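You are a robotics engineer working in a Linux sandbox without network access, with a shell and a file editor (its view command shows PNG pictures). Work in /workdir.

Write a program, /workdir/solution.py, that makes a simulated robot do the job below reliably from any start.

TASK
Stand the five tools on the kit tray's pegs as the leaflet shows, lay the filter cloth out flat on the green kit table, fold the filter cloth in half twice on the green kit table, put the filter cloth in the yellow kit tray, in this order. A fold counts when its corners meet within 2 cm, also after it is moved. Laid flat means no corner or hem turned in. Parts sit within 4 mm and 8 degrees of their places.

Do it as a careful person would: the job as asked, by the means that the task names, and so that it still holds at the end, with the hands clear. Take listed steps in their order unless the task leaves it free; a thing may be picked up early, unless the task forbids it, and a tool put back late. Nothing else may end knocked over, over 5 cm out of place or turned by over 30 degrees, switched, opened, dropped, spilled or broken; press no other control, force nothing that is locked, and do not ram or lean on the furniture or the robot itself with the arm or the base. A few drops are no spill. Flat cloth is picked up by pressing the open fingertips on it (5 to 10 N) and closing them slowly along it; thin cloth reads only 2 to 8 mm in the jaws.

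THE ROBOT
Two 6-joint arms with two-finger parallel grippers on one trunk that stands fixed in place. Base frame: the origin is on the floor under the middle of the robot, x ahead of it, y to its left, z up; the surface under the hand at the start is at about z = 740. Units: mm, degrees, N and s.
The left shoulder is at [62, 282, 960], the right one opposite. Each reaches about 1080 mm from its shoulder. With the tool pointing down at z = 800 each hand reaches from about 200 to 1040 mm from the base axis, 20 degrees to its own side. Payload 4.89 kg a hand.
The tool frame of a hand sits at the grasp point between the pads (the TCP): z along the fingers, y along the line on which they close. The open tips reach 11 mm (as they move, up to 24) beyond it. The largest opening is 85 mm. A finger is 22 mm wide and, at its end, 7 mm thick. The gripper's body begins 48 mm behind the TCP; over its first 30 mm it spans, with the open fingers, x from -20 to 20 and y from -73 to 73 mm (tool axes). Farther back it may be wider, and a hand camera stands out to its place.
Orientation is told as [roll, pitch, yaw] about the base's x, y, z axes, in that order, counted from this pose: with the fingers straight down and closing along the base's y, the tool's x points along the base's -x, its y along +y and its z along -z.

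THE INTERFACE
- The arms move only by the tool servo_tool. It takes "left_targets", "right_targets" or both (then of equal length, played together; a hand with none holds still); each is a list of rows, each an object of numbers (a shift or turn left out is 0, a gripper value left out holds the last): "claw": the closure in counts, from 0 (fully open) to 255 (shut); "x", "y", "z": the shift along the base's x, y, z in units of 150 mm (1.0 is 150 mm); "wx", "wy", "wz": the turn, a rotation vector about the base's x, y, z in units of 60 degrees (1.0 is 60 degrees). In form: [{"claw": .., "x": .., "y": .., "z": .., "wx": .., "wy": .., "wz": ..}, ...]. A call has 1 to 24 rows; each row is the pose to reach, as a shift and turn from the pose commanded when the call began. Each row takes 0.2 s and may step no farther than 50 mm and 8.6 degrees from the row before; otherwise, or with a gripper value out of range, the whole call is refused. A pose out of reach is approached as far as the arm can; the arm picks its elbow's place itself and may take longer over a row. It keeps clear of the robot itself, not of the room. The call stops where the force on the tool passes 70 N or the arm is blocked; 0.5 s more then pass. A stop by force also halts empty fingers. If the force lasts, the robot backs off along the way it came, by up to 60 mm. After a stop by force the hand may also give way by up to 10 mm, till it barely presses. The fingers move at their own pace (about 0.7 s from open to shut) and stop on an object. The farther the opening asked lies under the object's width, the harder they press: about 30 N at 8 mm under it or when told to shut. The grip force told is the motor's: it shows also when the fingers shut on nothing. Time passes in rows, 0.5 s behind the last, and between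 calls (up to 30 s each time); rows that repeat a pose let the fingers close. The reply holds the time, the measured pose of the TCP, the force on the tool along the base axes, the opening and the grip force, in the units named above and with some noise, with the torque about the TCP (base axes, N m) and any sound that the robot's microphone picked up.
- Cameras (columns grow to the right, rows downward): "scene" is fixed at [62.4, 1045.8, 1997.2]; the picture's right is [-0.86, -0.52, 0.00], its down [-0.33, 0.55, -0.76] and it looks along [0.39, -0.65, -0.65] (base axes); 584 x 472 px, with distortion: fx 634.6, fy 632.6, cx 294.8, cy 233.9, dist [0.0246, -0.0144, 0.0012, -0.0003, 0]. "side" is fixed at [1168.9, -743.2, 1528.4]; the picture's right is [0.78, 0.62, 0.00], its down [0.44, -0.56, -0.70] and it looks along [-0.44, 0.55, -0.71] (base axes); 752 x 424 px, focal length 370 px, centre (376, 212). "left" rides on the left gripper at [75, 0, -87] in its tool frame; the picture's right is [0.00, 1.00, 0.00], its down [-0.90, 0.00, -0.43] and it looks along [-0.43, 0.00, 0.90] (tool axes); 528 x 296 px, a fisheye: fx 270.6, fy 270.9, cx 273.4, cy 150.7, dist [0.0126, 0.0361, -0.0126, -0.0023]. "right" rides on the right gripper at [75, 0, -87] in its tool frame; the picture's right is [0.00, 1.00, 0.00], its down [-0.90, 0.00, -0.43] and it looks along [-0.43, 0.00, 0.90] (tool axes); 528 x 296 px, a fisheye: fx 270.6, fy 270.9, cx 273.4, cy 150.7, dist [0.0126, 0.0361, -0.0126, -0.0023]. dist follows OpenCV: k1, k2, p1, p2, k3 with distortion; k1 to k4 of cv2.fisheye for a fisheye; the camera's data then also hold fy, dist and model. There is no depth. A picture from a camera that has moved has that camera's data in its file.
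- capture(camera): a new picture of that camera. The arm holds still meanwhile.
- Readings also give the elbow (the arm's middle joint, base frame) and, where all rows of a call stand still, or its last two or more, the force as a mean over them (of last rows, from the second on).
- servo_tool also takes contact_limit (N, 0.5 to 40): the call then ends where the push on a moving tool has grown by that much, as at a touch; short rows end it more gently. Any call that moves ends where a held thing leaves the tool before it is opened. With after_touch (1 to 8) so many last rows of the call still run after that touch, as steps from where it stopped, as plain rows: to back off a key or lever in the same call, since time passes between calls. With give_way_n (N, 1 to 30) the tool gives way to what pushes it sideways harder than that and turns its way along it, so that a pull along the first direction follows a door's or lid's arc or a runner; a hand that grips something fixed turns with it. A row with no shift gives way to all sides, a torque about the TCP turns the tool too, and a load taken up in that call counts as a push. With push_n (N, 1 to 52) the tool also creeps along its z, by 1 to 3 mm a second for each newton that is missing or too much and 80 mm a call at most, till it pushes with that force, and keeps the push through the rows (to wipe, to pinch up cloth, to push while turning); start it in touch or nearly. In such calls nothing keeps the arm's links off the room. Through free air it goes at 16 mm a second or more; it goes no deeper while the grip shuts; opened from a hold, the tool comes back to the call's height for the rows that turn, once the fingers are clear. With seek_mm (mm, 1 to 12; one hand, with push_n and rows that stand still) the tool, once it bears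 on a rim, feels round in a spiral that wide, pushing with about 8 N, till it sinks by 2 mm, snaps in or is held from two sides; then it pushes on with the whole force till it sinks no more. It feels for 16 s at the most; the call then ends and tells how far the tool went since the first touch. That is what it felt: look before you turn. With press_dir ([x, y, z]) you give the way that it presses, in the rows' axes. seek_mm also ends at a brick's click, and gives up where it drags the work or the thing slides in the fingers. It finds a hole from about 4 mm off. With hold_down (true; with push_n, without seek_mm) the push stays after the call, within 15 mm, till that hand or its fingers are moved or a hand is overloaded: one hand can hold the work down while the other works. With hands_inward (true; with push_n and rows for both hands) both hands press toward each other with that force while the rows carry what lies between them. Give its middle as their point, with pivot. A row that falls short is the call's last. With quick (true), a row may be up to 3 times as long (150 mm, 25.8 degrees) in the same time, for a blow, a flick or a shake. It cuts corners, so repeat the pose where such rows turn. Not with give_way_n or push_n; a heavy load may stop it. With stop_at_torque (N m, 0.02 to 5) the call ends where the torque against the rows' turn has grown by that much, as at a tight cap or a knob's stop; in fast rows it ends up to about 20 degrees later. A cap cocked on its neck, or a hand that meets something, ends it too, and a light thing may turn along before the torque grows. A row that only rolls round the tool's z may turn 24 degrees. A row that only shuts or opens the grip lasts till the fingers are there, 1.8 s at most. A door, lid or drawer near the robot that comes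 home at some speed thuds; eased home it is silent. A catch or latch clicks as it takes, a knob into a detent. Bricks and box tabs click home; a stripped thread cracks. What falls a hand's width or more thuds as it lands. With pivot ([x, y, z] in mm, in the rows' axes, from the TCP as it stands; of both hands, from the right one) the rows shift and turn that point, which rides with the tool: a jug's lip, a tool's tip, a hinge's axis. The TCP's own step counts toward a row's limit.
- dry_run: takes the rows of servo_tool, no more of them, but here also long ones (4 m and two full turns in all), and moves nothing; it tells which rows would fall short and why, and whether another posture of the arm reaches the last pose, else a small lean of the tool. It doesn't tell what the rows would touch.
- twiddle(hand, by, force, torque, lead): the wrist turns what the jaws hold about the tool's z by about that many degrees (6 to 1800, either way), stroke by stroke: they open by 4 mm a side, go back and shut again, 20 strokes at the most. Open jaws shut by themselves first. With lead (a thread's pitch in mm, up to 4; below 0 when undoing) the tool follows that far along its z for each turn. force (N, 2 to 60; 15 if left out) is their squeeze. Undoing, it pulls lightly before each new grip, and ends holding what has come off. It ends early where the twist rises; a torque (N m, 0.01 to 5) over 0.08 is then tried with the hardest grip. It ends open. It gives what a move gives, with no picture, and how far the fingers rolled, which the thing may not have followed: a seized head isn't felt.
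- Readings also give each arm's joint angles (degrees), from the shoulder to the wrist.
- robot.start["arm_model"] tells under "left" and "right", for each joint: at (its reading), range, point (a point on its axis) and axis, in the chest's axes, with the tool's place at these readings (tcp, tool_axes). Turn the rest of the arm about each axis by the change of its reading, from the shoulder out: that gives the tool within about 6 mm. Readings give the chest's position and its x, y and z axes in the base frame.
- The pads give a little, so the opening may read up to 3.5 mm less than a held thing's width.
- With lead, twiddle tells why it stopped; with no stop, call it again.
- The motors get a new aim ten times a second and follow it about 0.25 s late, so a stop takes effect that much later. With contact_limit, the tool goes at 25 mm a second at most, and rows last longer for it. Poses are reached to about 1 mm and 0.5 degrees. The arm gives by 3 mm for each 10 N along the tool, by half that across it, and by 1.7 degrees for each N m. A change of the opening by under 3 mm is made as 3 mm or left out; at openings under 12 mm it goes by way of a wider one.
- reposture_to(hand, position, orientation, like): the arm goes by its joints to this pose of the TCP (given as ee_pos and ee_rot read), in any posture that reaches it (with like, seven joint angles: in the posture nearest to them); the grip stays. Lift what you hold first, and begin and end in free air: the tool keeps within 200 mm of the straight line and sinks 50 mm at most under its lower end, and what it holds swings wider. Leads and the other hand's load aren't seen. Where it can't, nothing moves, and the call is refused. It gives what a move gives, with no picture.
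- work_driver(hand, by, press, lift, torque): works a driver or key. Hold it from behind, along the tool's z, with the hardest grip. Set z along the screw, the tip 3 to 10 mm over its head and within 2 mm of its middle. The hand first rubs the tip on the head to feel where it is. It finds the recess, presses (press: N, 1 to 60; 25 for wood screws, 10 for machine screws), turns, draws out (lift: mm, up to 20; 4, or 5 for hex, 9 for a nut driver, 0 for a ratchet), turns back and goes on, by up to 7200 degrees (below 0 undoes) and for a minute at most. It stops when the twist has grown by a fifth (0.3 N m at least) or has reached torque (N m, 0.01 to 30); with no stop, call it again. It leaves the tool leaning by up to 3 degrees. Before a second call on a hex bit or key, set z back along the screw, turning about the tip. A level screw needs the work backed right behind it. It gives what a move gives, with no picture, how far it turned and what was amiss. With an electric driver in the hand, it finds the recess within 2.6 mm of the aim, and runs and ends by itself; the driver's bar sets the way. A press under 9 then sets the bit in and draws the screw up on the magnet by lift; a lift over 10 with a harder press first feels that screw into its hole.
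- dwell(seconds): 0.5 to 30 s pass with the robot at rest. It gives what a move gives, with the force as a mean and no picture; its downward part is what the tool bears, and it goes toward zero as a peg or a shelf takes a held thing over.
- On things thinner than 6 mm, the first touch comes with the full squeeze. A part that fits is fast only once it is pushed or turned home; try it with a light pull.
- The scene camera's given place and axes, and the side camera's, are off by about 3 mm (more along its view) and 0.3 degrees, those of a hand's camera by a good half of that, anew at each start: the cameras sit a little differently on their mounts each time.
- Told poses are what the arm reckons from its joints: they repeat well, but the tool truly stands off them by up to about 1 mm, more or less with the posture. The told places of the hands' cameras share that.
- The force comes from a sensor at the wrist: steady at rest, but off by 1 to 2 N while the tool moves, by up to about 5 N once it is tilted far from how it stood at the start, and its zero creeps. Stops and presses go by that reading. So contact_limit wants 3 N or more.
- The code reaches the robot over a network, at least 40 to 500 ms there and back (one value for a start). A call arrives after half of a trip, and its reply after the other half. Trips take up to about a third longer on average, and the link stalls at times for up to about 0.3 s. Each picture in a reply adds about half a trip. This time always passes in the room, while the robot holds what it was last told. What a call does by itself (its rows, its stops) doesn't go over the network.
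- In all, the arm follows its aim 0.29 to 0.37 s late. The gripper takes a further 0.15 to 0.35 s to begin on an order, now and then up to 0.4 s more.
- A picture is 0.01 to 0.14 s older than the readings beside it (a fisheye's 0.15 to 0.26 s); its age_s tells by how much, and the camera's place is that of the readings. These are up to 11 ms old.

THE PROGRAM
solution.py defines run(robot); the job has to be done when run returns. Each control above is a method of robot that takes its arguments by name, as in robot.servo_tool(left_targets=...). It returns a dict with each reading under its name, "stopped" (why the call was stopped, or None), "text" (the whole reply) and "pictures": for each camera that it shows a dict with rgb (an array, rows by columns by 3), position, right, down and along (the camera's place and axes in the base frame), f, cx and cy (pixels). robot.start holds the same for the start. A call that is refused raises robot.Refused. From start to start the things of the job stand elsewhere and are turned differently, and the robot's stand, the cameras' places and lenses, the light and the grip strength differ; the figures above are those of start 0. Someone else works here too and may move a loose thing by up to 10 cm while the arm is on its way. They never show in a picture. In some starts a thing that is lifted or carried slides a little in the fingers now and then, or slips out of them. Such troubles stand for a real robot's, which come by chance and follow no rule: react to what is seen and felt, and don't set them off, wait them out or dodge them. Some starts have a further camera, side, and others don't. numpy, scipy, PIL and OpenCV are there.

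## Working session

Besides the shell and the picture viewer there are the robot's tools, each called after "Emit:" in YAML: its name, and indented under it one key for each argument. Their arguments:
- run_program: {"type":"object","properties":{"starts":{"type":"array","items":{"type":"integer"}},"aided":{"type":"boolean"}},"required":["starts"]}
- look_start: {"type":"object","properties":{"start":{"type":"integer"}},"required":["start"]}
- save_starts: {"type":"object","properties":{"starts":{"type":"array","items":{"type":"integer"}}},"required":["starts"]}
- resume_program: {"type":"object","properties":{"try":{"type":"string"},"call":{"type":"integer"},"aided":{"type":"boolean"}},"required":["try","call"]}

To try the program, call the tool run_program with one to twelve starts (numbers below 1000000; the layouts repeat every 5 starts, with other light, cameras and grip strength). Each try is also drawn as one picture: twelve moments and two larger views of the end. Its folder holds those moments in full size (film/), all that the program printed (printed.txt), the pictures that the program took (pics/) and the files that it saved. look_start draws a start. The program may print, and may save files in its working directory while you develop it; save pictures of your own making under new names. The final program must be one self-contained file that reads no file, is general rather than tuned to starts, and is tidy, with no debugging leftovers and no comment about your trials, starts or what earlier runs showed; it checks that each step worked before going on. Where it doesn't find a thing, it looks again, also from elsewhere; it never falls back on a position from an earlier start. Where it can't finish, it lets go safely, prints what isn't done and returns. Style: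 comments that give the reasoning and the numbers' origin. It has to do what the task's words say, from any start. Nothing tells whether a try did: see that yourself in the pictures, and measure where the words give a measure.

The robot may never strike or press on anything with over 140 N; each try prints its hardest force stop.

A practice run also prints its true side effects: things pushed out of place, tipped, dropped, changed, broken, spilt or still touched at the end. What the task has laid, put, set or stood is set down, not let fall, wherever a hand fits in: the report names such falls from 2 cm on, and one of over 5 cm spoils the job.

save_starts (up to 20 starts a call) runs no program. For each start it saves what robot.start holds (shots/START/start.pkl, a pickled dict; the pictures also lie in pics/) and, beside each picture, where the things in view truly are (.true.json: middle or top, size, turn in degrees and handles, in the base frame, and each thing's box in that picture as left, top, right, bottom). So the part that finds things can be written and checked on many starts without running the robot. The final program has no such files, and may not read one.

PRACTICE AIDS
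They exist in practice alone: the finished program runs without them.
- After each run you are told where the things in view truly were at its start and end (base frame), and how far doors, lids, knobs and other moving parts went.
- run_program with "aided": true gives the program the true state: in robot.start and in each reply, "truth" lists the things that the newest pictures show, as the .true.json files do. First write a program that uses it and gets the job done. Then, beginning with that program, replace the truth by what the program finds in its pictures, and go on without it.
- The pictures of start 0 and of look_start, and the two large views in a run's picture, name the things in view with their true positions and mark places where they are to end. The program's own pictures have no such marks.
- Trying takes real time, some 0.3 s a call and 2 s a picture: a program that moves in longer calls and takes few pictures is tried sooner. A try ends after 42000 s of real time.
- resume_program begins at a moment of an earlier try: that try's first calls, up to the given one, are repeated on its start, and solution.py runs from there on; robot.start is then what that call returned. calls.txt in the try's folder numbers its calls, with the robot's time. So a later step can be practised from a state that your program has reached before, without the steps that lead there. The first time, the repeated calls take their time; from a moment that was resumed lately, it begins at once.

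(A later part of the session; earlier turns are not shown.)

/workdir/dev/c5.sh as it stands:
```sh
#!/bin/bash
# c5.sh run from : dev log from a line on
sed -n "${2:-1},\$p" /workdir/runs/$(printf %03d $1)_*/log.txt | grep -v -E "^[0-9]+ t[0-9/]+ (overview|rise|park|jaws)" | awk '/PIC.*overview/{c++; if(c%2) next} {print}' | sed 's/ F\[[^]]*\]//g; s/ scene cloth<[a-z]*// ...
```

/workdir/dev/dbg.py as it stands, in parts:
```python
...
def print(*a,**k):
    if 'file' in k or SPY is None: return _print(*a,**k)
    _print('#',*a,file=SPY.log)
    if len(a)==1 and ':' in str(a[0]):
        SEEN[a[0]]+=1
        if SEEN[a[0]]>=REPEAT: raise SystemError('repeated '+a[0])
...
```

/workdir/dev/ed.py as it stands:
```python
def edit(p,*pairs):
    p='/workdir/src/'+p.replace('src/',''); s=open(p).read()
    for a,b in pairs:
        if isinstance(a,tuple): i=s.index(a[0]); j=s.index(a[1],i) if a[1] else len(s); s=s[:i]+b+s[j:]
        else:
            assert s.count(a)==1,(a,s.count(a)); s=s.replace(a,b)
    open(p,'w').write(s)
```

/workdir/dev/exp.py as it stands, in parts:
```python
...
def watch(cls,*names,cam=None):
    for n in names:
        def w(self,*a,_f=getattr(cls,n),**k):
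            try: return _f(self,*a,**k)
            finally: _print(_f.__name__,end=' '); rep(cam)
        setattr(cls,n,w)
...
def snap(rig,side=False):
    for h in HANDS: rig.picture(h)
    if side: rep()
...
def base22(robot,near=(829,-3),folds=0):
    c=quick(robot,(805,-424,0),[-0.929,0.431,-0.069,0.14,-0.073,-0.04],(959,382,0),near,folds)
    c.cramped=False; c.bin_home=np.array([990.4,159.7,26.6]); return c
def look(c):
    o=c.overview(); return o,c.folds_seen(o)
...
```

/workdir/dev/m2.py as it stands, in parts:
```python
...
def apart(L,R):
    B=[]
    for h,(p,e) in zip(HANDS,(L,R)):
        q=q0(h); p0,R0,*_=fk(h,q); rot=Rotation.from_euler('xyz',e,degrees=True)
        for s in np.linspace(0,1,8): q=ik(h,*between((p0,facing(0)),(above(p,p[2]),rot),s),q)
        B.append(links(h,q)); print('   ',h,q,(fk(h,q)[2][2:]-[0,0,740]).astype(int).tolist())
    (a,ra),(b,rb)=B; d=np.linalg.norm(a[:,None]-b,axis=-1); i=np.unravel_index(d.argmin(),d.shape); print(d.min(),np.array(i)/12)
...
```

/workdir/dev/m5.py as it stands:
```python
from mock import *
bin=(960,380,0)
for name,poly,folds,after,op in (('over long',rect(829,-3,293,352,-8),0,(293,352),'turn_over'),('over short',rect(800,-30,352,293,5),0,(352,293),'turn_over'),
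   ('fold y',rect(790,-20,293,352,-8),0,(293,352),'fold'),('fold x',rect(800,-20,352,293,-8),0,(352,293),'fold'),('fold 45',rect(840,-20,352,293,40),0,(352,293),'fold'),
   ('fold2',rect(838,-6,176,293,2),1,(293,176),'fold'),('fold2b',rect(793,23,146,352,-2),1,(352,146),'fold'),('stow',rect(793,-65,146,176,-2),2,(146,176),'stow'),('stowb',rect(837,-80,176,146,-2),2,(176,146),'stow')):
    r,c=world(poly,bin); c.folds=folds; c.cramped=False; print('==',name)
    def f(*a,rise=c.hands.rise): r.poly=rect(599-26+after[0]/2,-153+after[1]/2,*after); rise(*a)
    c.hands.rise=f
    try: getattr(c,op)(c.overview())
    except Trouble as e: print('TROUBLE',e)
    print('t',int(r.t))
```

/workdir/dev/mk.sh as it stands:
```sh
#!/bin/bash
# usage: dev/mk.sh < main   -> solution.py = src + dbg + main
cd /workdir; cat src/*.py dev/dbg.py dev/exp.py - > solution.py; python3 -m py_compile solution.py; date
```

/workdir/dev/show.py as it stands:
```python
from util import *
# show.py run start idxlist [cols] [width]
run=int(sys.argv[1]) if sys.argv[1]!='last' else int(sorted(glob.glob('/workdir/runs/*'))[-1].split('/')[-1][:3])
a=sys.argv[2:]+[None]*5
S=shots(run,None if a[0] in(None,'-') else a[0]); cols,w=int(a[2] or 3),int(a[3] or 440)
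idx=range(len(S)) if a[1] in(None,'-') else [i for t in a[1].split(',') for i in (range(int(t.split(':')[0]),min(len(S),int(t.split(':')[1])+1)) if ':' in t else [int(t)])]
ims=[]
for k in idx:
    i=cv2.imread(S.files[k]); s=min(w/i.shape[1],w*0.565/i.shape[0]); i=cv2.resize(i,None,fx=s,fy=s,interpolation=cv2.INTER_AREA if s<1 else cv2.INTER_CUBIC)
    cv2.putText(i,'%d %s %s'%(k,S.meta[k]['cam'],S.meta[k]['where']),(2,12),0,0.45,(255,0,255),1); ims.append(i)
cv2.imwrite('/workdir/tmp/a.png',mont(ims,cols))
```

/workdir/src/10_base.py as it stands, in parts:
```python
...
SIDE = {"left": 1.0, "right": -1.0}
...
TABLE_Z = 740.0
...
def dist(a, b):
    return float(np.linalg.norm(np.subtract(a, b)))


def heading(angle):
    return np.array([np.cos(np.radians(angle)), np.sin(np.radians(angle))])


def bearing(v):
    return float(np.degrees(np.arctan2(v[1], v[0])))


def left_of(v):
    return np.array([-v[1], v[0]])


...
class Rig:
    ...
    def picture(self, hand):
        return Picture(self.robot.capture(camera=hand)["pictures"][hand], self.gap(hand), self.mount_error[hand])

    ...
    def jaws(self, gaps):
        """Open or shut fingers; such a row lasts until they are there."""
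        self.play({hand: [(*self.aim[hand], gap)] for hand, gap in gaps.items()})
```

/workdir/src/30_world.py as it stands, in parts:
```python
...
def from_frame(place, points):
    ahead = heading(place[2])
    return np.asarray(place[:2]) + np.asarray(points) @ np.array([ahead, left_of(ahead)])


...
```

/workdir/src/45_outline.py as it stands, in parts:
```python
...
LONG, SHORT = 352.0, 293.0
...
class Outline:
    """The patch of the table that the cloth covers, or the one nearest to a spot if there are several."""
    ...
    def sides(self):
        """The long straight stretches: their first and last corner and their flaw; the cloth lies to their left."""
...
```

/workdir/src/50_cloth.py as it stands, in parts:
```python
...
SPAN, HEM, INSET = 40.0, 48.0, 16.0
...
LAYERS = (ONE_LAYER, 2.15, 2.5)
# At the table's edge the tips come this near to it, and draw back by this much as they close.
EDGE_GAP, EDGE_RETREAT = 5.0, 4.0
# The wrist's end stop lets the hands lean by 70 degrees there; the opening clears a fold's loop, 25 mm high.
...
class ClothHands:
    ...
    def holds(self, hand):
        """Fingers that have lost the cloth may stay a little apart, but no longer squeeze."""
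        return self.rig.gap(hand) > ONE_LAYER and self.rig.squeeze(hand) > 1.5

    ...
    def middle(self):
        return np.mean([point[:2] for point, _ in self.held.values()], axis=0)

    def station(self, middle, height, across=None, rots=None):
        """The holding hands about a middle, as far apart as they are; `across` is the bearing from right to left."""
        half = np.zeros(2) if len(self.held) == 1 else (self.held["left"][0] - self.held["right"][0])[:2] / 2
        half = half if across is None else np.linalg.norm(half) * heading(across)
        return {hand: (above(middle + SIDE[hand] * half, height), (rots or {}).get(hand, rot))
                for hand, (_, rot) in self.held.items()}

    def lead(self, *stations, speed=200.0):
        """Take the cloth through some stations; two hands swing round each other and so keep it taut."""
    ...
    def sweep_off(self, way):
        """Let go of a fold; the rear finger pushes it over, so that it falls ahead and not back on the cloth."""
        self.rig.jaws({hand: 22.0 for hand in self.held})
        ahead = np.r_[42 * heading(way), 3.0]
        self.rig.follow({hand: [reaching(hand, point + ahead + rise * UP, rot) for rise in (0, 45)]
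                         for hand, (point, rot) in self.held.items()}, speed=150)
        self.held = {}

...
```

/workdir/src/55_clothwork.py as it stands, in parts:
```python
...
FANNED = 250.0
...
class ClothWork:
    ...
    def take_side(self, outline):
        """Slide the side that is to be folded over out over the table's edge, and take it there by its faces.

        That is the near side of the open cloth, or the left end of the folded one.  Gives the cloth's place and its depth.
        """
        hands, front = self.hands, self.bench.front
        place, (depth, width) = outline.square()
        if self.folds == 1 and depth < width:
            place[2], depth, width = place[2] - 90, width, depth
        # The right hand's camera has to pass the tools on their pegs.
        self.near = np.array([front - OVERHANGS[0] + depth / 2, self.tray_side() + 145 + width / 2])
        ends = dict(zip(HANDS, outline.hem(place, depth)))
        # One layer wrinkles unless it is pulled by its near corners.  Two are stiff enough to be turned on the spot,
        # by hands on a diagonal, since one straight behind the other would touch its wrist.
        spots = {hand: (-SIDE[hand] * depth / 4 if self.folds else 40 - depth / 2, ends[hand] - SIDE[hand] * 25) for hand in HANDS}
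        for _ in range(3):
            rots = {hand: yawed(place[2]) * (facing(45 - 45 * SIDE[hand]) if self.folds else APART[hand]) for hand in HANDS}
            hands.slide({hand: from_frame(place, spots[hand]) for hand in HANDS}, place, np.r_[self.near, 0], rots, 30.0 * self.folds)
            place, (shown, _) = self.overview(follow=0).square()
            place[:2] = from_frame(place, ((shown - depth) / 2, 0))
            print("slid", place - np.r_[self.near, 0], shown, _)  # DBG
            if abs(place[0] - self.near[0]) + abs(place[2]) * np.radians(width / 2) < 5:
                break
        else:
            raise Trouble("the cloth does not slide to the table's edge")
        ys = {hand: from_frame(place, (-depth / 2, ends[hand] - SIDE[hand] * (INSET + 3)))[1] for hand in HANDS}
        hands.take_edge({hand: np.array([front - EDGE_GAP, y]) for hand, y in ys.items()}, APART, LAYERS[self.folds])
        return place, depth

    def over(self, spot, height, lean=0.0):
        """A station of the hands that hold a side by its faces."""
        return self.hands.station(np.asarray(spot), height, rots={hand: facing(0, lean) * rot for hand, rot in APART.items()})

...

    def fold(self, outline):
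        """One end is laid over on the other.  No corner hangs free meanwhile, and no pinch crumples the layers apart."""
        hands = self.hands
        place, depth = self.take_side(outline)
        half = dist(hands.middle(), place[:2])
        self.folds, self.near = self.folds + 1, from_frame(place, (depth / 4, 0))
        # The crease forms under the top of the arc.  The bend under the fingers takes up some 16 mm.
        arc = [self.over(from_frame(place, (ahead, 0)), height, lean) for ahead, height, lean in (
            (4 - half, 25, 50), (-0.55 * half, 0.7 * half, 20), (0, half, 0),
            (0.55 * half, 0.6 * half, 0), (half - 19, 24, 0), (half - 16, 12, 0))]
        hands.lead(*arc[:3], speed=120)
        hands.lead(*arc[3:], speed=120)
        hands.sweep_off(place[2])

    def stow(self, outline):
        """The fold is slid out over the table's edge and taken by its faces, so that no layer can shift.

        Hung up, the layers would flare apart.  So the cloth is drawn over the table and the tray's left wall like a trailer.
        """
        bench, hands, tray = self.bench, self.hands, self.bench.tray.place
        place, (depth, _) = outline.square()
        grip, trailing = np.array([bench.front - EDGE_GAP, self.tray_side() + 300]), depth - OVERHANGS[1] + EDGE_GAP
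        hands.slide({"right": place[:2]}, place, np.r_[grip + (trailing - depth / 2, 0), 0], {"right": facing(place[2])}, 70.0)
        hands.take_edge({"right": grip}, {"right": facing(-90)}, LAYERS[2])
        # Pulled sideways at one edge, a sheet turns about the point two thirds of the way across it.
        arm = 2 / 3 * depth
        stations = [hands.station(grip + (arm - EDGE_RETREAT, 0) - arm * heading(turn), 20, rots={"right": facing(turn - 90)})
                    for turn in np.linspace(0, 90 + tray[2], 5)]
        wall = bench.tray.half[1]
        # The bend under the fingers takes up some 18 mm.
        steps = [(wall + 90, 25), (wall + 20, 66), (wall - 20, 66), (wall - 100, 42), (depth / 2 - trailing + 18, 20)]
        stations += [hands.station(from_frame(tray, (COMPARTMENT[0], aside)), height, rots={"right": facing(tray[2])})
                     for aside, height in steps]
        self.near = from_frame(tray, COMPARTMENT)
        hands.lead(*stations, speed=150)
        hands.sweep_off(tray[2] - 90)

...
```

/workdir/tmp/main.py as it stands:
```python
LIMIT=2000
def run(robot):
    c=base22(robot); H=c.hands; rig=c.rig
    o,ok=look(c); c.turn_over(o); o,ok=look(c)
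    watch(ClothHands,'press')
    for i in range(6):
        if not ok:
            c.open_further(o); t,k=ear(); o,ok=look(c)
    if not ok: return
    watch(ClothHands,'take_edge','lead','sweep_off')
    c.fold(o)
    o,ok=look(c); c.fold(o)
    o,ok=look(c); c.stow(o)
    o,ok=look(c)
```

Emit:
resume_program:
  try: "053_start22"
  call: 310
  aided: true

```text
start 22: the program ran to its end; ended at 1089 s after 187 calls; force stops 0; side effects: wk bin was pushed out of place; picture: runs/066_start22/film.png
truly, at the start (base frame, mm): crevice tool middle [762.0, 348.0, 807.0], turned -93.0 degrees; blower cone middle [653.0, 300.0, 792.0], turned -72.0 degrees; dusting brush middle [761.0, 243.0, 778.0], turned -100.0 degrees; stepped adaptor middle [681.0, 186.0, 781.0], turned -104.0 degrees; upholstery tool middle [722.0, 104.0, 777.0], turned -66.0 degrees; filter cloth middle [941.0, 236.0, 777.0], its own corners [[895.0, 232.0, 764.0], [898.0, 140.0, 768.0], [1014.0, 299.0, 787.0], [921.0, 351.0, 744.0]], 18% lying open; green kit table top [965.0, -100.0, 740.0], turned -90.0 degrees; yellow kit tray top [762.0, -425.0, 744.0], turned -90.0 degrees; kit tray middle [805.0, -425.0, 755.0], turned -90.0 degrees
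truly, at the end (base frame, mm): crevice tool middle [918.0, -324.0, 811.0], turned -90.0 degrees; blower cone middle [917.0, -368.0, 796.0], turned -48.0 degrees; dusting brush middle [917.0, -423.0, 782.0], turned -53.0 degrees; stepped adaptor middle [917.0, -477.0, 785.0], turned -89.0 degrees; upholstery tool middle [917.0, -522.0, 781.0], turned -88.0 degrees; filter cloth middle [755.0, -421.0, 748.0], its own corners [[689.0, -326.0, 747.0], [693.0, -329.0, 756.0], [671.0, -356.0, 745.0], [672.0, -354.0, 745.0]], 28% lying open; green kit table top [965.0, -100.0, 740.0], turned -90.0 degrees; yellow kit tray top [762.0, -424.0, 744.0], turned -90.0 degrees; kit tray middle [804.0, -424.0, 755.0], turned -90.0 degrees; tool kit leaflet middle [1157.0, -430.0, 873.0], turned -106.0 degrees
58 0.96 15.0 gaps 2.0 11.9
press 50 [[911, 217, 10], [617, 223, 5], [615, -134, 1], [905, -135, 1]] spread 459 1.0 13.0 gaps 48.5 11.9
press 59 [[931, 217, 9], [645, 209, 17], [631, -132, 1], [925, -133, 1]] spread 460 1.0 17.0 gaps 0.0 0.0
press 70 [[923, 224, 9], [636, 222, 9], [628, -127, 1], [916, -126, 1]] spread 458 0.99 13.0 gaps 40.9 11.9
press 72 [[922, 225, 9], [661, 195, 8], [628, -127, 1], [916, -126, 1]] spread 458 0.96 19.0 gaps 2.3 11.9
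press 74 [[920, 227, 10], [628, 228, 9], [627, -125, 1], [916, -124, 1]] spread 458 0.99 13.0 gaps 48.5 11.9
press 83 [[879, 206, 9], [593, 190, 17], [585, -149, -3], [876, -143, 1]] spread 461 0.99 17.0 gaps 0.0 0.0
press 106 [[623, 211, 7], [917, 206, 1], [917, -146, 1], [625, -143, 7]] spread 462 0.99 9.0 gaps 38.9 11.9
press 108 [[627, 216, 7], [890, 181, 1], [921, -141, 1], [629, -137, 7]] spread 462 0.97 21.0 gaps 2.6 11.9
press 110 [[627, 216, 7], [919, 210, 0], [921, -141, 1], [629, -137, 7]] spread 462 0.99 9.0 gaps 48.8 11.9
press 119 [[583, 204, -8], [875, 202, 1], [878, -151, 1], [582, -147, 7]] spread 461 1.0 8.0 gaps 0.0 0.0
take_edge 130 [[578, 205, 14], [868, 202, 1], [871, -151, 1], [579, -148, 12]] spread 461 1.0 14.0 gaps 2.0 2.3
lead 132 [[729, 202, 155], [867, 202, 1], [873, -151, 1], [729, -151, 154]] spread 411 0.53 156.0 gaps 2.0 2.0
lead 134 [[847, 202, 32], [873, 200, 1], [877, -150, 1], [847, -150, 31]] spread 354 0.5 32.0 gaps 2.0 2.0
sweep_off 137 [[875, 201, 10], [872, 200, 1], [876, -151, 1], [873, -150, 3]] spread 352 0.5 14.0 gaps 22.1 22.1
press 145 [[578, -2, 2], [585, -5, -13], [934, -2, 1], [933, -6, 3]] spread 356 0.53 10.0 gaps 30.0 30.0
take_edge 156 [[572, -4, 15], [575, -4, 13], [914, 7, 1], [913, 3, 3]] spread 342 0.5 16.0 gaps 2.3 2.6
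lead 158 [[755, -8, 185], [754, -8, 184], [910, 10, 1], [909, 6, 3]] spread 241 0.26 187.0 gaps 2.3 2.6
lead 160 [[900, -5, 35], [899, -6, 34], [902, 14, 1], [902, 12, 2]] spread 39 0.25 37.0 gaps 2.6 2.6
sweep_off 163 [[942, -8, 3], [939, -11, 12], [911, 12, 1], [911, 9, 3]] spread 37 0.28 16.0 gaps 21.4 21.4
press 171 [[763, 67, 3], [760, 65, 12], [733, 87, 1], [732, 84, 3]] spread 36 0.28 12.0 gaps 21.4 71.0
take_edge 177 [[750, 65, 5], [743, 63, 16], [725, 87, 1], [724, 85, 3]] spread 33 0.27 21.0 gaps 21.4 3.6
lead 180 [[689, -326, 7], [693, -327, 15], [671, -356, 5], [672, -354, 5]] spread 37 0.24 55.0 gaps 21.4 3.6
sweep_off 183 [[689, -326, 7], [693, -329, 16], [671, -356, 5], [672, -354, 5]] spread 36 0.28 22.0 gaps 21.4 21.4
```

```bash
cd /workdir; dev/c5.sh 66 22
```

```text
# slid [1.3 0.  0. ] 259.99993896484375 351.99993896484375
24 t752/96 take_edge<take_side L [572.2,190.5,14.6] [60,-4,-97] g2.6/6 R [572.1,-134.3,14.2] [-60,-4,97] g2.6/8
25 t758/124 lead<turn_over L [820.7,187.9,60.4] [0,-8,-90] g2.3/5 R [820.7,-136.3,60.1] [0,-8,90] g2.0/5
26 t759/130 lead<turn_over L [897.4,187.8,36.9] [0,-8,-90] g2.3/6 R [897.1,-136.8,35.9] [0,-8,90] g2.0/5
28 t762/138 sweep_off<turn_over L [939.7,187.6,84.1] [0,-8,-90] g21.4/0 R [938.4,-137.0,83.7] [-2,-9,90] g22.1/0
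30 PIC 6 ov [[927,197,10],[668,174,4],[629,-151,1],[920,-150,1]] 0.97 15.0
# folds 0 excess [1.8 2.6] fill 0.989 flaws [2431, 76, 87, 116] [774.2  23.4  89.3]
# wipe [628.6 202. ] 134 34 6.0769888613124525
35 t782/175 press<w L [665.5,164.9,10.8] [-2,0,-136] g82.5/5
36 PIC 8 [[922,205,9],[641,197,4],[622,-142,1],[912,-146,1]] 0.99 13.0
38 PIC 9 [[921,205,9],[646,189,19],[622,-142,1],[912,-146,1]] 0.98 19.0
#  ear [646. 189.  19.] inward 25 home [631. 209.]
40 PIC 10 ov [[921,205,9],[647,188,20],[622,-142,1],[912,-146,1]] 0.98 20.0
# folds 0 excess [3.3 3.6] fill 0.996 flaws [693, 80, 101, 84] [768.   30.9  88.7]
# wipe [623.9 211.9] 133 15 6.202586978495998
45 t804/217 press<w L [648.3,187.7,23.0] [-3,0,-136] g39.9/2
46 PIC 12 [[919,208,10],[628,214,7],[620,-140,1],[910,-142,1]] 0.99 13.0
47 t808/231 press<w L [658.7,175.3,25.4] [0,0,-136] g2.0/37
48 PIC 13 [[914,213,9],[650,189,5],[618,-137,1],[907,-138,1]] 0.96 15.0
49 t812/245 press<w L [641.7,192.2,22.5] [0,0,-136] g48.5/2
50 PIC 14 [[911,217,10],[617,223,5],[615,-134,1],[905,-135,1]] 1.0 13.0
52 PIC 15 [[911,217,10],[627,208,17],[615,-134,1],[905,-134,1]] 0.99 17.0
#  ear [627. 208.  17.] inward 11 home [621. 217.]
54 PIC 16 ov [[911,217,10],[627,208,17],[615,-134,1],[905,-134,1]] 0.99 17.0
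# folds 0 excess [4.4 4.6] fill 0.990 flaws [202, 81, 122, 79] [759.   41.5  89.4]
# draw in [20.  0.] {'left': array([874., 186.]), 'right': array([ 870., -102.])}
58 t829/282 press<w L [894.1,185.4,25.1] [0,0,-90] g0.0/29 R [889.8,-102.1,25.3] [0,0,-90] g0.0/30
59 PIC 18 [[931,217,9],[645,209,17],[631,-132,1],[925,-133,1]] 1.0 17.0
61 PIC 19 [[930,217,9],[645,209,17],[631,-132,1],[922,-133,1]] 0.99 17.0
#  ear [645. 209.  17.] inward 11 home [639. 218.]
64 PIC 20 ov [[930,217,9],[645,209,17],[631,-132,1],[922,-133,1]] 0.99 17.0
# folds 0 excess [2.9 4.7] fill 0.997 flaws [180, 63, 80, 88] [775.9  42.1  89.3]
# wipe [635.4 221.3] 134 8 6.228985963336297
69 t852/325 press<w L [659.4,198.1,22.5] [-3,0,-136] g40.9/1
70 PIC 22 [[923,224,9],[636,222,9],[628,-127,1],[916,-126,1]] 0.99 13.0
71 t856/337 press<w L [670.6,184.3,25.4] [0,0,-136] g2.3/37
72 PIC 23 [[922,225,9],[661,195,8],[628,-127,1],[916,-126,1]] 0.96 19.0
73 t859/351 press<w L [654.3,200.8,22.6] [0,0,-136] g48.5/1
74 PIC 24 [[920,227,10],[628,228,9],[627,-125,1],[916,-124,1]] 0.99 13.0
76 PIC 25 [[920,227,9],[634,218,16],[627,-125,1],[916,-124,1]] 0.99 16.0
#  ear [634. 218.  16.] inward 9 home [631. 226.]
78 PIC 26 ov [[920,227,9],[634,218,16],[627,-125,1],[916,-124,1]] 0.99 16.0
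# folds 0 excess [4. 5.] fill 0.989 flaws [166, 74, 90, 94] [768.  51.  90.]
82 t877/384 press<w L [617.0,177.1,26.2] [0,-8,-90] g0.0/30 R [617.1,-131.2,26.4] [0,-8,90] g0.0/30
83 PIC 28 [[879,206,9],[593,190,17],[585,-149,-3],[876,-143,1]] 0.99 17.0
87 PIC 29 ov [[879,206,9],[593,192,16],[586,-148,-4],[876,-143,1]] 0.99 16.0
# slid [3. 5. 0.] 270.0 352.0
93 t900/418 take_edge<take_side L [573.1,189.0,15.1] [60,-4,-97] g6.9/15 R [573.3,-132.5,14.7] [-60,-4,97] g1.7/37
94 t906/448 lead<turn_over L [825.7,191.5,62.6] [0,-8,-90] g6.3/14 R [825.3,-129.5,62.0] [0,-8,90] g1.7/37
95 t908/458 lead<turn_over L [904.4,191.6,37.6] [0,-8,-90] g6.3/14 R [903.5,-129.2,37.5] [0,-8,90] g1.7/37
97 t912/465 sweep_off<turn_over L [945.8,191.6,85.3] [0,-8,-90] g21.4/0 R [944.5,-130.0,84.7] [-4,-9,91] g21.4/0
98 PIC 31 [[623,211,7],[914,201,1],[917,-146,1],[625,-143,7]] 0.99 11.0
#  ear [623. 211.   7.] inward 7 home [622. 204.]
100 PIC 32 ov [[623,211,7],[914,201,1],[917,-146,1],[625,-143,7]] 0.99 11.0
# folds 0 excess [3. 3.] fill 1.003 flaws [74, 69, 106, 192] [765.6  31.   89.3]
# wipe [917.2 206.5] 44 8 1.9362815141332164
105 t931/499 press<w L [893.5,182.0,24.0] [3,0,-46] g38.9/2
106 PIC 34 [[623,211,7],[917,206,1],[917,-146,1],[625,-143,7]] 0.99 9.0
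107 t934/513 press<w L [880.6,171.4,25.4] [1,0,-45] g2.6/12
108 PIC 35 [[627,216,7],[890,181,1],[921,-141,1],[629,-137,7]] 0.97 21.0
109 t938/528 press<w L [896.9,188.1,22.4] [0,0,-45] g48.8/1
110 PIC 36 [[627,216,7],[919,210,0],[921,-141,1],[629,-137,7]] 0.99 9.0
112 PIC 37 [[627,216,7],[917,210,1],[921,-141,1],[629,-137,7]] 0.99 9.0
#  ear [627. 216.   7.] inward 3 home [625. 214.]
114 PIC 38 ov [[627,216,7],[917,210,1],[921,-141,1],[629,-137,7]] 0.99 9.0
# folds 0 excess [2. 5.] fill 1.001 flaws [102, 34, 106, 94] [772.  36.  90.]
118 t952/558 press<w L [616.9,185.5,26.2] [0,-8,-90] g0.0/28 R [617.0,-129.8,26.5] [0,-8,90] g0.0/29
119 PIC 40 [[583,204,-8],[875,202,1],[878,-151,1],[582,-147,7]] 1.0 8.0
123 PIC 41 ov [[583,204,-8],[874,202,1],[877,-151,1],[583,-147,3]] 1.0 8.0
# slid [ 2.5 -0.   0. ] 267.99993896484375 355.99993896484375
129 t976/596 take_edge<w L [574.0,191.5,16.0] [60,-4,-97] g2.0/18 R [573.2,-135.7,15.1] [-60,-4,97] g2.3/7
130 PIC 43 [[578,205,14],[868,202,1],[871,-151,1],[579,-148,12]] 1.0 14.0
131 t979/615 lead<w L [728.8,188.4,159.9] [0,-8,-90] g2.0/18 R [728.5,-138.8,159.1] [0,-8,90] g2.0/5
132 PIC 44 [[729,202,155],[867,202,1],[873,-151,1],[729,-151,154]] 0.53 156.0
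133 t981/632 lead<w L [846.6,188.3,37.2] [0,-8,-90] g2.0/17 R [846.8,-138.6,37.1] [0,-8,90] g2.0/5
134 PIC 45 [[847,202,32],[873,200,1],[877,-150,1],[847,-150,31]] 0.5 32.0
136 t985/643 sweep_off<w L [889.3,188.3,85.2] [0,-8,-90] g22.1/0 R [889.0,-138.6,84.5] [0,-8,90] g22.1/0
137 PIC 46 [[875,201,10],[872,200,1],[876,-151,1],[873,-150,3]] 0.5 14.0
140 PIC 47 ov [[875,201,10],[872,200,1],[876,-151,1],[873,-150,3]] 0.5 14.0
# folds 1 excess [8.1 1.8] fill 1.007 flaws [72, 40, 121, 49] [799.   23.1  90.1]
144 t1005/688 press<w L [667.4,-23.8,25.6] [0,0,0] g30.0/1 R [847.4,-123.6,25.8] [0,0,90] g30.0/1
145 PIC 49 [[578,-2,2],[585,-5,-13],[934,-2,1],[933,-6,3]] 0.53 10.0
149 PIC 50 ov [[578,-2,1],[585,-5,-12],[934,-2,1],[933,-6,3]] 0.53 10.0
# slid [-1.6  0.8  0. ] 329.99993896484375 147.99996948242188
155 t1030/735 take_edge<w L [572.5,-14.6,16.2] [60,-4,-97] g2.3/27 R [573.2,-132.3,16.0] [-60,-4,97] g2.6/15
156 PIC 52 [[572,-4,15],[575,-4,13],[914,7,1],[913,3,3]] 0.5 16.0
157 t1033/763 lead<w L [753.5,-19.5,186.7] [0,-8,-90] g2.3/27 R [755.1,-136.1,188.1] [0,-8,90] g2.6/16
158 PIC 53 [[755,-8,185],[754,-8,184],[910,10,1],[909,6,3]] 0.26 187.0
159 t1036/787 lead<w L [899.3,-16.0,36.4] [4,-10,-91] g2.6/28 R [900.2,-136.2,37.5] [0,-8,90] g2.6/16
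160 PIC 54 [[900,-5,35],[899,-6,34],[902,14,1],[902,12,2]] 0.25 37.0
162 t1040/806 sweep_off<w L [937.9,-15.1,87.3] [13,-14,-92] g21.4/0 R [941.7,-136.7,86.0] [-2,-8,90] g21.4/0
163 PIC 55 [[942,-8,3],[939,-11,12],[911,12,1],[911,9,3]] 0.28 16.0
166 PIC 56 ov [[942,-8,3],[939,-11,12],[911,12,1],[911,9,3]] 0.28 16.0
# folds 2 excess [7.3 5.8] fill 0.890 flaws [82, 68, 733, 92] [842.8 -73.  180.1]
170 t1059/867 press<w R [663.2,2.3,19.5] [0,0,0] g71.0/1
171 PIC 58 [[763,67,3],[760,65,12],[733,87,1],[732,84,3]] 0.28 12.0
176 t1072/908 take_edge<w R [572.8,2.9,16.6] [60,0,-90] g3.6/37
177 PIC 59 [[750,65,5],[743,63,16],[725,87,1],[724,85,3]] 0.27 21.0
178 t1078/972 lead<w R [726.4,-141.5,45.5] [0,0,0] g3.6/37
179 t1081/1009 lead<w R [762.3,-471.1,44.4] [0,0,0] g3.6/37
180 PIC 60 [[689,-326,7],[693,-327,15],[671,-356,5],[672,-354,5]] 0.24 55.0
182 t1084/1032 sweep_off<w R [762.2,-513.3,91.9] [0,0,0] g21.4/0
183 PIC 61 [[689,-326,7],[693,-329,16],[671,-356,5],[672,-354,5]] 0.28 22.0
185 PIC 62 ov [[689,-326,7],[693,-329,16],[671,-356,5],[672,-354,5]] 0.28 22.0
# folds 2 excess [8.5 6.5] fill 1.003 flaws [528, 79, 98, 55] [ 756.9 -419.8   91.2]
```

```bash
cd /workdir; cd dev; python3 show.py 66 22 47,50,51,52,53,54,56,57,62 3 520; grep -n -E "^(44[0-9]|45[0-9])" ../runs/066_start22/calls.txt | cut -c1-120
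```

```text
440:440 975.6 s capture
441:441 978.8 s servo_tool
442:442 979.0 s capture
443:443 981.4 s servo_tool
444:444 981.5 s capture
445:445 983.1 s servo_tool
446:446 984.7 s servo_tool
447:447 984.8 s capture
448:448 988.1 s servo_tool
449:449 992.0 s servo_tool
450:450 992.2 s capture
451:451 994.7 s servo_tool
452:452 994.8 s capture
453:453 999.4 s servo_tool
454:454 1004.9 s servo_tool
455:455 1005.0 s capture
456:456 1006.5 s servo_tool
457:457 1009.6 s servo_tool
458:458 1013.6 s servo_tool
459:459 1013.7 s capture
```

View /workdir/tmp/a.png

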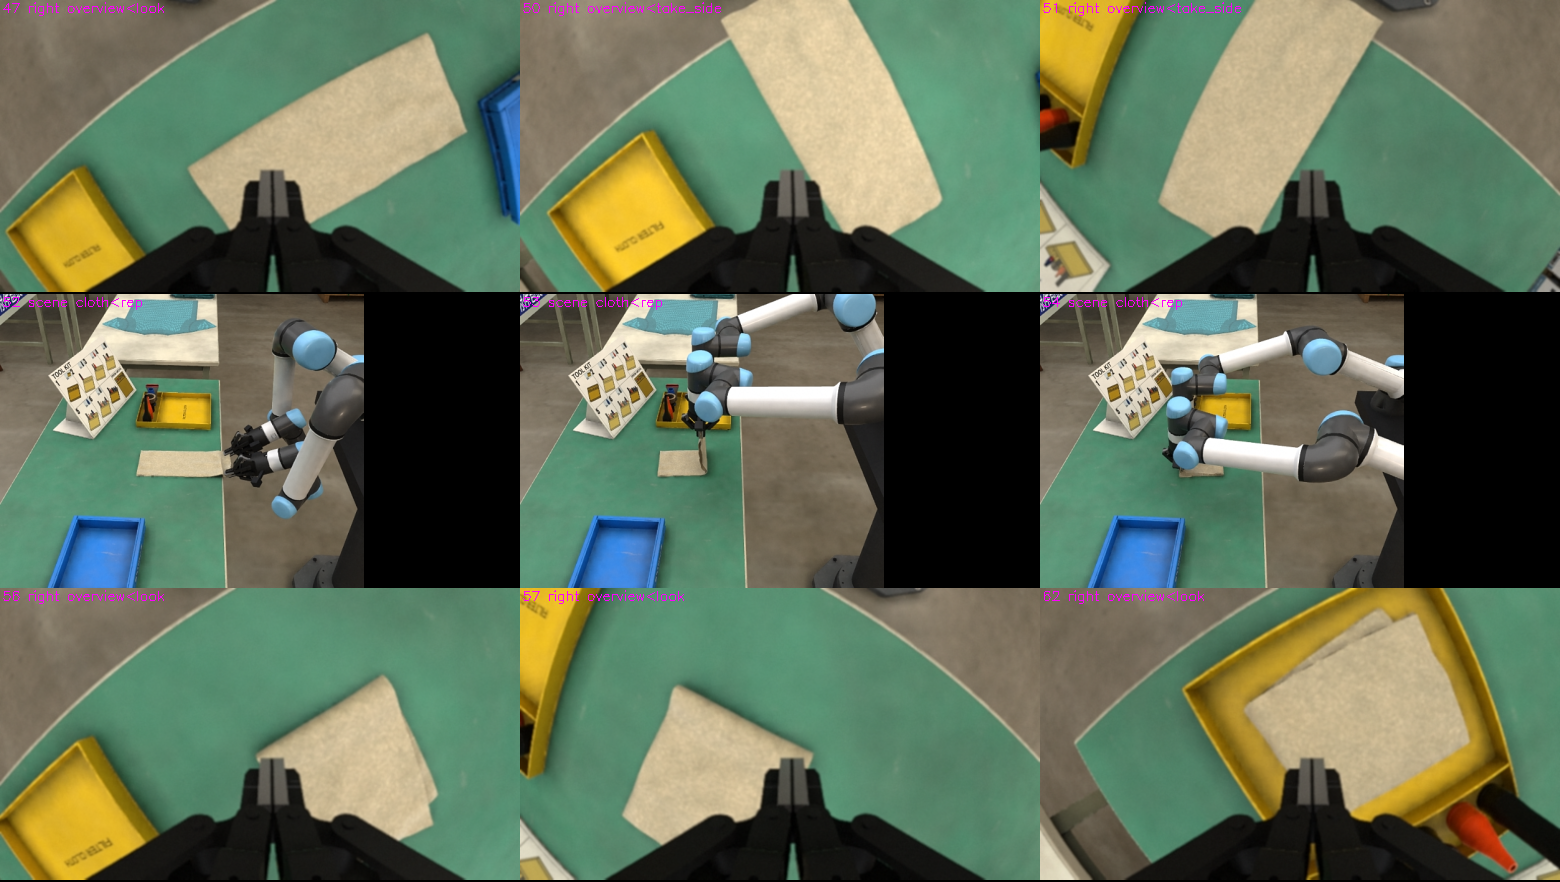

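```bash
cd /workdir/dev; python3 - <<'E'
from ed import edit
edit('55_clothwork.py',(('    def fold(self','    def stow(self'),'''    def far_corner(self, hand, guess, way):
        """The corner on which a hand is to lay the one that it holds."""
        outline = Outline(self.bench, [self.rig.picture(hand)], guess, 3 * self.folds - 2)
        tip = outline.corner(outline.corner(guess, way, (8, 8, 0)).point, way)
        print(hand, "far", guess, tip.point, int(tip.way), int(tip.flaw))  # DBG
        return tip.point if tip.flaw < 3 * FANNED and dist(tip.point, guess) < 40 else guess

    def fold(self, outline):
        """One end is laid over on the other.  No corner hangs free meanwhile, and no pinch crumples the layers apart."""
        hands = self.hands
        place, depth = self.take_side(outline)
        half, ahead, width = dist(hands.middle(), place[:2]), heading(place[2]), hands.width()
        self.folds, self.near = self.folds + 1, from_frame(place, (depth / 4, 0))
        # The crease forms under the top of the arc.
        hands.lead(*(self.over(from_frame(place, (by, 0)), height, lean) for by, height, lean in (
            (4 - half, 25, 50), (-0.55 * half, 0.7 * half, 20), (0, half - 6, 0))), speed=120)
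        ends = {}
        for hand, (point, _) in hands.held.items():
            inset = SIDE[hand] * EDGE_INSET * left_of(ahead)
            corner = self.far_corner(hand, point[:2] + inset + (depth / 2 - EDGE_RETREAT) * ahead, place[2] + 45 * SIDE[hand])
            # What neither lies on the table nor hangs is in the jaws.  The bend under them will take up another 9 mm.
            in_jaws = depth - (corner - point[:2]) @ ahead - (point[2] - TABLE_Z)
            ends[hand] = corner - inset - (np.clip(in_jaws, 12, 36) + 9) * ahead
            print("in jaws", in_jaws, ends[hand])  # DBG
        top, end, across = hands.middle(), np.mean([*ends.values()], axis=0), bearing(ends["left"] - ends["right"])
        hands.lead(*(hands.station(top + share * (end - top), height, across) for share, height in (
            (0.62, 0.6 * half), (0.98, 24), (1, 12))), speed=120)
        hands.sweep_off(place[2])

'''),
('''        if self.folds == 1 and depth < width:
            place[2], depth, width = place[2] - 90, width, depth
''','''        if self.folds == 1 and depth < width:
            place[2], depth, width = place[2] - 90, width, depth
        depth = min(LONG, SHORT, key=lambda side: abs(side - depth))
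'''),
('SIDE[hand] * (INSET + 3)))[1]','SIDE[hand] * EDGE_INSET))[1]'),
(', width = dist(hands.middle(), place[:2]), heading(place[2]), hands.width()',' = dist(hands.middle(), place[:2]), heading(place[2])'))
edit('50_cloth.py',('''# At the table's edge the tips come this near to it, and draw back by this much as they close.
EDGE_GAP, EDGE_RETREAT = 5.0, 4.0''','''# At the table's edge the tips come this near to it, draw back by this much as they close, and keep this far from the sides.
EDGE_GAP, EDGE_RETREAT, EDGE_INSET = 5.0, 4.0, 19.0'''))
E
python3 m5.py 2>&1 | tail -42; cd ..; dev/mk.sh <<'E'
LIMIT=2000
def run(robot):
    c=base22(robot,(800,23),1); H=c.hands; rig=c.rig
    te=H.take_edge
    def take_edge(*a):
        te(*a); snap(rig)
    H.take_edge=take_edge
    watch(ClothHands,'lead','sweep_off')
    o,ok=look(c); c.fold(o)
    o,ok=look(c)
E
```

```text
== over short
slid [-0.   0.5  0. ] 319.99993896484375 293.99993896484375
t 47
== fold y
slid [-1.2 -0.3  0. ] 264.0 352.0
left far [861.  199.1] [865.  199.1] 45 71
in jaws 24.2491165430921 [831.8 180.1]
right far [ 861.  -153.1] [ 865.  -153.1] -45 71
in jaws 24.2491165430921 [ 831.8 -134.1]
t 45
== fold x
slid [-0.   0.1  0. ] 321.99993896484375 293.99993896484375
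left far [921.  141.2] [925. 141.] 45 3
in jaws 22.999836416560015 [893. 122.]
right far [ 921.  -153.2] [ 925. -153.] -45 31
in jaws 22.999836416560015 [ 893. -134.]
t 45
== fold 45
slid [0.  0.8 0. ] 320.0 294.0
left far [921.  140.2] [925. 141.] 45 3
in jaws 22.999646358607833 [893. 122.]
right far [ 921.  -152.2] [ 925. -153.] -45 31
in jaws 22.999646358607833 [ 893. -134.]
t 46
== fold2
slid [-1.5  1.7  0. ] 260.0 174.0
left far [861.   23.1] [863.   25.1] 45 39
in jaws 26.499329958988938 [827.5   6.1]
right far [ 861.  -151.1] [ 863.  -155.1] -45 39
in jaws 26.499329958988938 [ 827.5 -136.1]
t 47
== fold2b
slid [-2.5 -0.5  0. ] 320.0 144.0
left far [919.   -8.8] [923.   -5.1] 45 4
in jaws 25.499435381107105 [888.5 -24.1]
right far [ 919.  -153.2] [ 923.  -154.9] -45 4
in jaws 25.499435381107105 [ 888.5 -135.9]
t 48
== stow
t 39
== stowb
t 39
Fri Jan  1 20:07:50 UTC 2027
```

```bash
cd /workdir/dev; python3 - <<'E'
from ed import edit
edit('55_clothwork.py',
('(0, half - 6, 0))), speed=120)','(0, half, 0))), speed=120)'),
('''            # What neither lies on the table nor hangs is in the jaws.  The bend under them will take up another 9 mm.
            in_jaws = depth - (corner - point[:2]) @ ahead - (point[2] - TABLE_Z)
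''','''            # As far as that has come nearer, more is in the jaws.  The bend under them will take up another 9 mm.
            in_jaws = depth - half - (corner - point[:2]) @ ahead
'''))
E
cd ..; sed -n '/^LIMIT=2000/,$p' solution.py > tmp/main.py; dev/mk.sh < tmp/main.py
```

```text
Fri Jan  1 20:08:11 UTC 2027
```

Emit:
resume_program:
  try: "066_start22"
  call: 447
  aided: true

```text
start 22: the program ran to its end; ended at 1050 s after 33 calls; force stops 0; side effects: wk bin was pushed out of place; picture: runs/067_start22/film.png
truly, at the start (base frame, mm): crevice tool middle [762.0, 348.0, 807.0], turned -93.0 degrees; blower cone middle [653.0, 300.0, 792.0], turned -72.0 degrees; dusting brush middle [761.0, 243.0, 778.0], turned -100.0 degrees; stepped adaptor middle [681.0, 186.0, 781.0], turned -104.0 degrees; upholstery tool middle [722.0, 104.0, 777.0], turned -66.0 degrees; filter cloth middle [941.0, 236.0, 777.0], its own corners [[895.0, 232.0, 764.0], [898.0, 140.0, 768.0], [1014.0, 299.0, 787.0], [921.0, 351.0, 744.0]], 18% lying open; green kit table top [965.0, -100.0, 740.0], turned -90.0 degrees; yellow kit tray top [762.0, -425.0, 744.0], turned -90.0 degrees; kit tray middle [805.0, -425.0, 755.0], turned -90.0 degrees
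truly, at the end (base frame, mm): crevice tool middle [918.0, -324.0, 811.0], turned -90.0 degrees; blower cone middle [917.0, -368.0, 796.0], turned -48.0 degrees; dusting brush middle [917.0, -423.0, 782.0], turned -53.0 degrees; stepped adaptor middle [917.0, -477.0, 785.0], turned -89.0 degrees; upholstery tool middle [917.0, -522.0, 781.0], turned -88.0 degrees; filter cloth middle [840.0, -65.0, 745.0], its own corners [[938.0, -2.0, 747.0], [924.0, -4.0, 757.0], [922.0, 4.0, 741.0], [922.0, 2.0, 742.0]], 26% lying open; green kit table top [965.0, -100.0, 740.0], turned -90.0 degrees; yellow kit tray top [762.0, -424.0, 744.0], turned -90.0 degrees; kit tray middle [804.0, -424.0, 755.0], turned -90.0 degrees
lead 21 [[755, -6, 189], [754, -6, 184], [922, 3, 1], [921, -1, 3]] spread 251 0.25 189.0 gaps 2.6 2.3
lead 25 [[895, -2, 42], [895, -2, 37], [927, 0, 1], [926, -3, 3]] spread 52 0.24 42.0 gaps 2.6 2.3
sweep_off 28 [[938, -2, 7], [924, -4, 17], [922, 4, 1], [922, 2, 2]] spread 18 0.26 21.0 gaps 21.4 21.4
```

```bash
cd /workdir; dev/c5.sh 67 1
```

```text
5 PIC 1 ov [[875,201,10],[872,200,1],[876,-151,1],[873,-150,3]] 0.5 14.0
# folds 1 excess [6.2 3.4] fill 0.995 flaws [64, 68, 106, 63] [798.  24.  90.]
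7 t1005/43 press<slide L [664.4,-23.6,25.7] [0,0,0] g30.0/0 R [839.8,-124.2,25.8] [0,0,90] g30.0/1
13 PIC 3 ov [[576,1,-8],[585,-2,-18],[930,-1,1],[929,-5,3]] 0.51 10.0
# slid [ 3.   1.6 -0.1] 322.99176025390625 146.92477416992188
17 t1029/82 take_edge<take_edge L [572.9,-11.9,14.4] [60,-4,-97] g2.6/15 R [573.0,-131.5,16.1] [-61,-4,97] g2.3/37
18 PIC 4 left snap<take_edge [[570,-2,17],[575,-2,12],[922,2,1],[921,-1,3]] 0.49 18.0
19 PIC 5 right snap<take_edge [[570,-2,17],[575,-2,12],[922,2,1],[921,-1,3]] 0.49 18.0
20 t1033/107 lead<w L [754.8,-15.7,186.2] [0,-8,-90] g2.6/14 R [754.6,-134.7,187.2] [0,-8,90] g2.3/37
21 PIC 6 [[755,-6,189],[754,-6,184],[922,3,1],[921,-1,3]] 0.25 189.0
22 PIC 7 left far_corner<fold [[755,-6,189],[754,-6,184],[922,3,1],[921,-1,3]] 0.25 189.0
# left far [927.   -0.7] [925.   3.] 44 103
# in jaws 20.015123656461753 [895.9 -15.9]
23 PIC 8 right far_corner<fold [[755,-6,189],[754,-6,184],[922,3,1],[921,-1,3]] 0.25 189.0
# right far [ 926.9 -150.7] [ 922.9 -147. ] -45 73
# in jaws 22.015120805169204 [ 891.9 -127.9]
24 t1036/130 lead<w L [894.7,-11.8,39.7] [4,-10,-90] g2.6/15 R [891.1,-131.2,37.1] [0,-8,90] g2.3/36
25 PIC 9 [[895,-2,42],[895,-2,37],[927,0,1],[926,-3,3]] 0.24 42.0
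27 t1040/144 sweep_off<w L [933.3,-10.2,86.2] [11,-13,-92] g21.4/0 R [933.5,-131.3,85.0] [0,-8,90] g21.4/0
28 PIC 10 [[938,-2,7],[924,-4,17],[922,4,1],[922,2,2]] 0.26 21.0
33 PIC 12 ov [[938,-2,7],[924,-4,17],[922,4,1],[922,2,2]] 0.26 21.0
# folds 2 excess [2.8 2.4] fill 0.895 flaws [38, 77, 68, 145] [840.  -69.4 177.5]
```

```bash
cd /workdir; cd dev; python3 show.py 67 22 4,5,7,8,11,12 3 520
```

```text
(no output)
```

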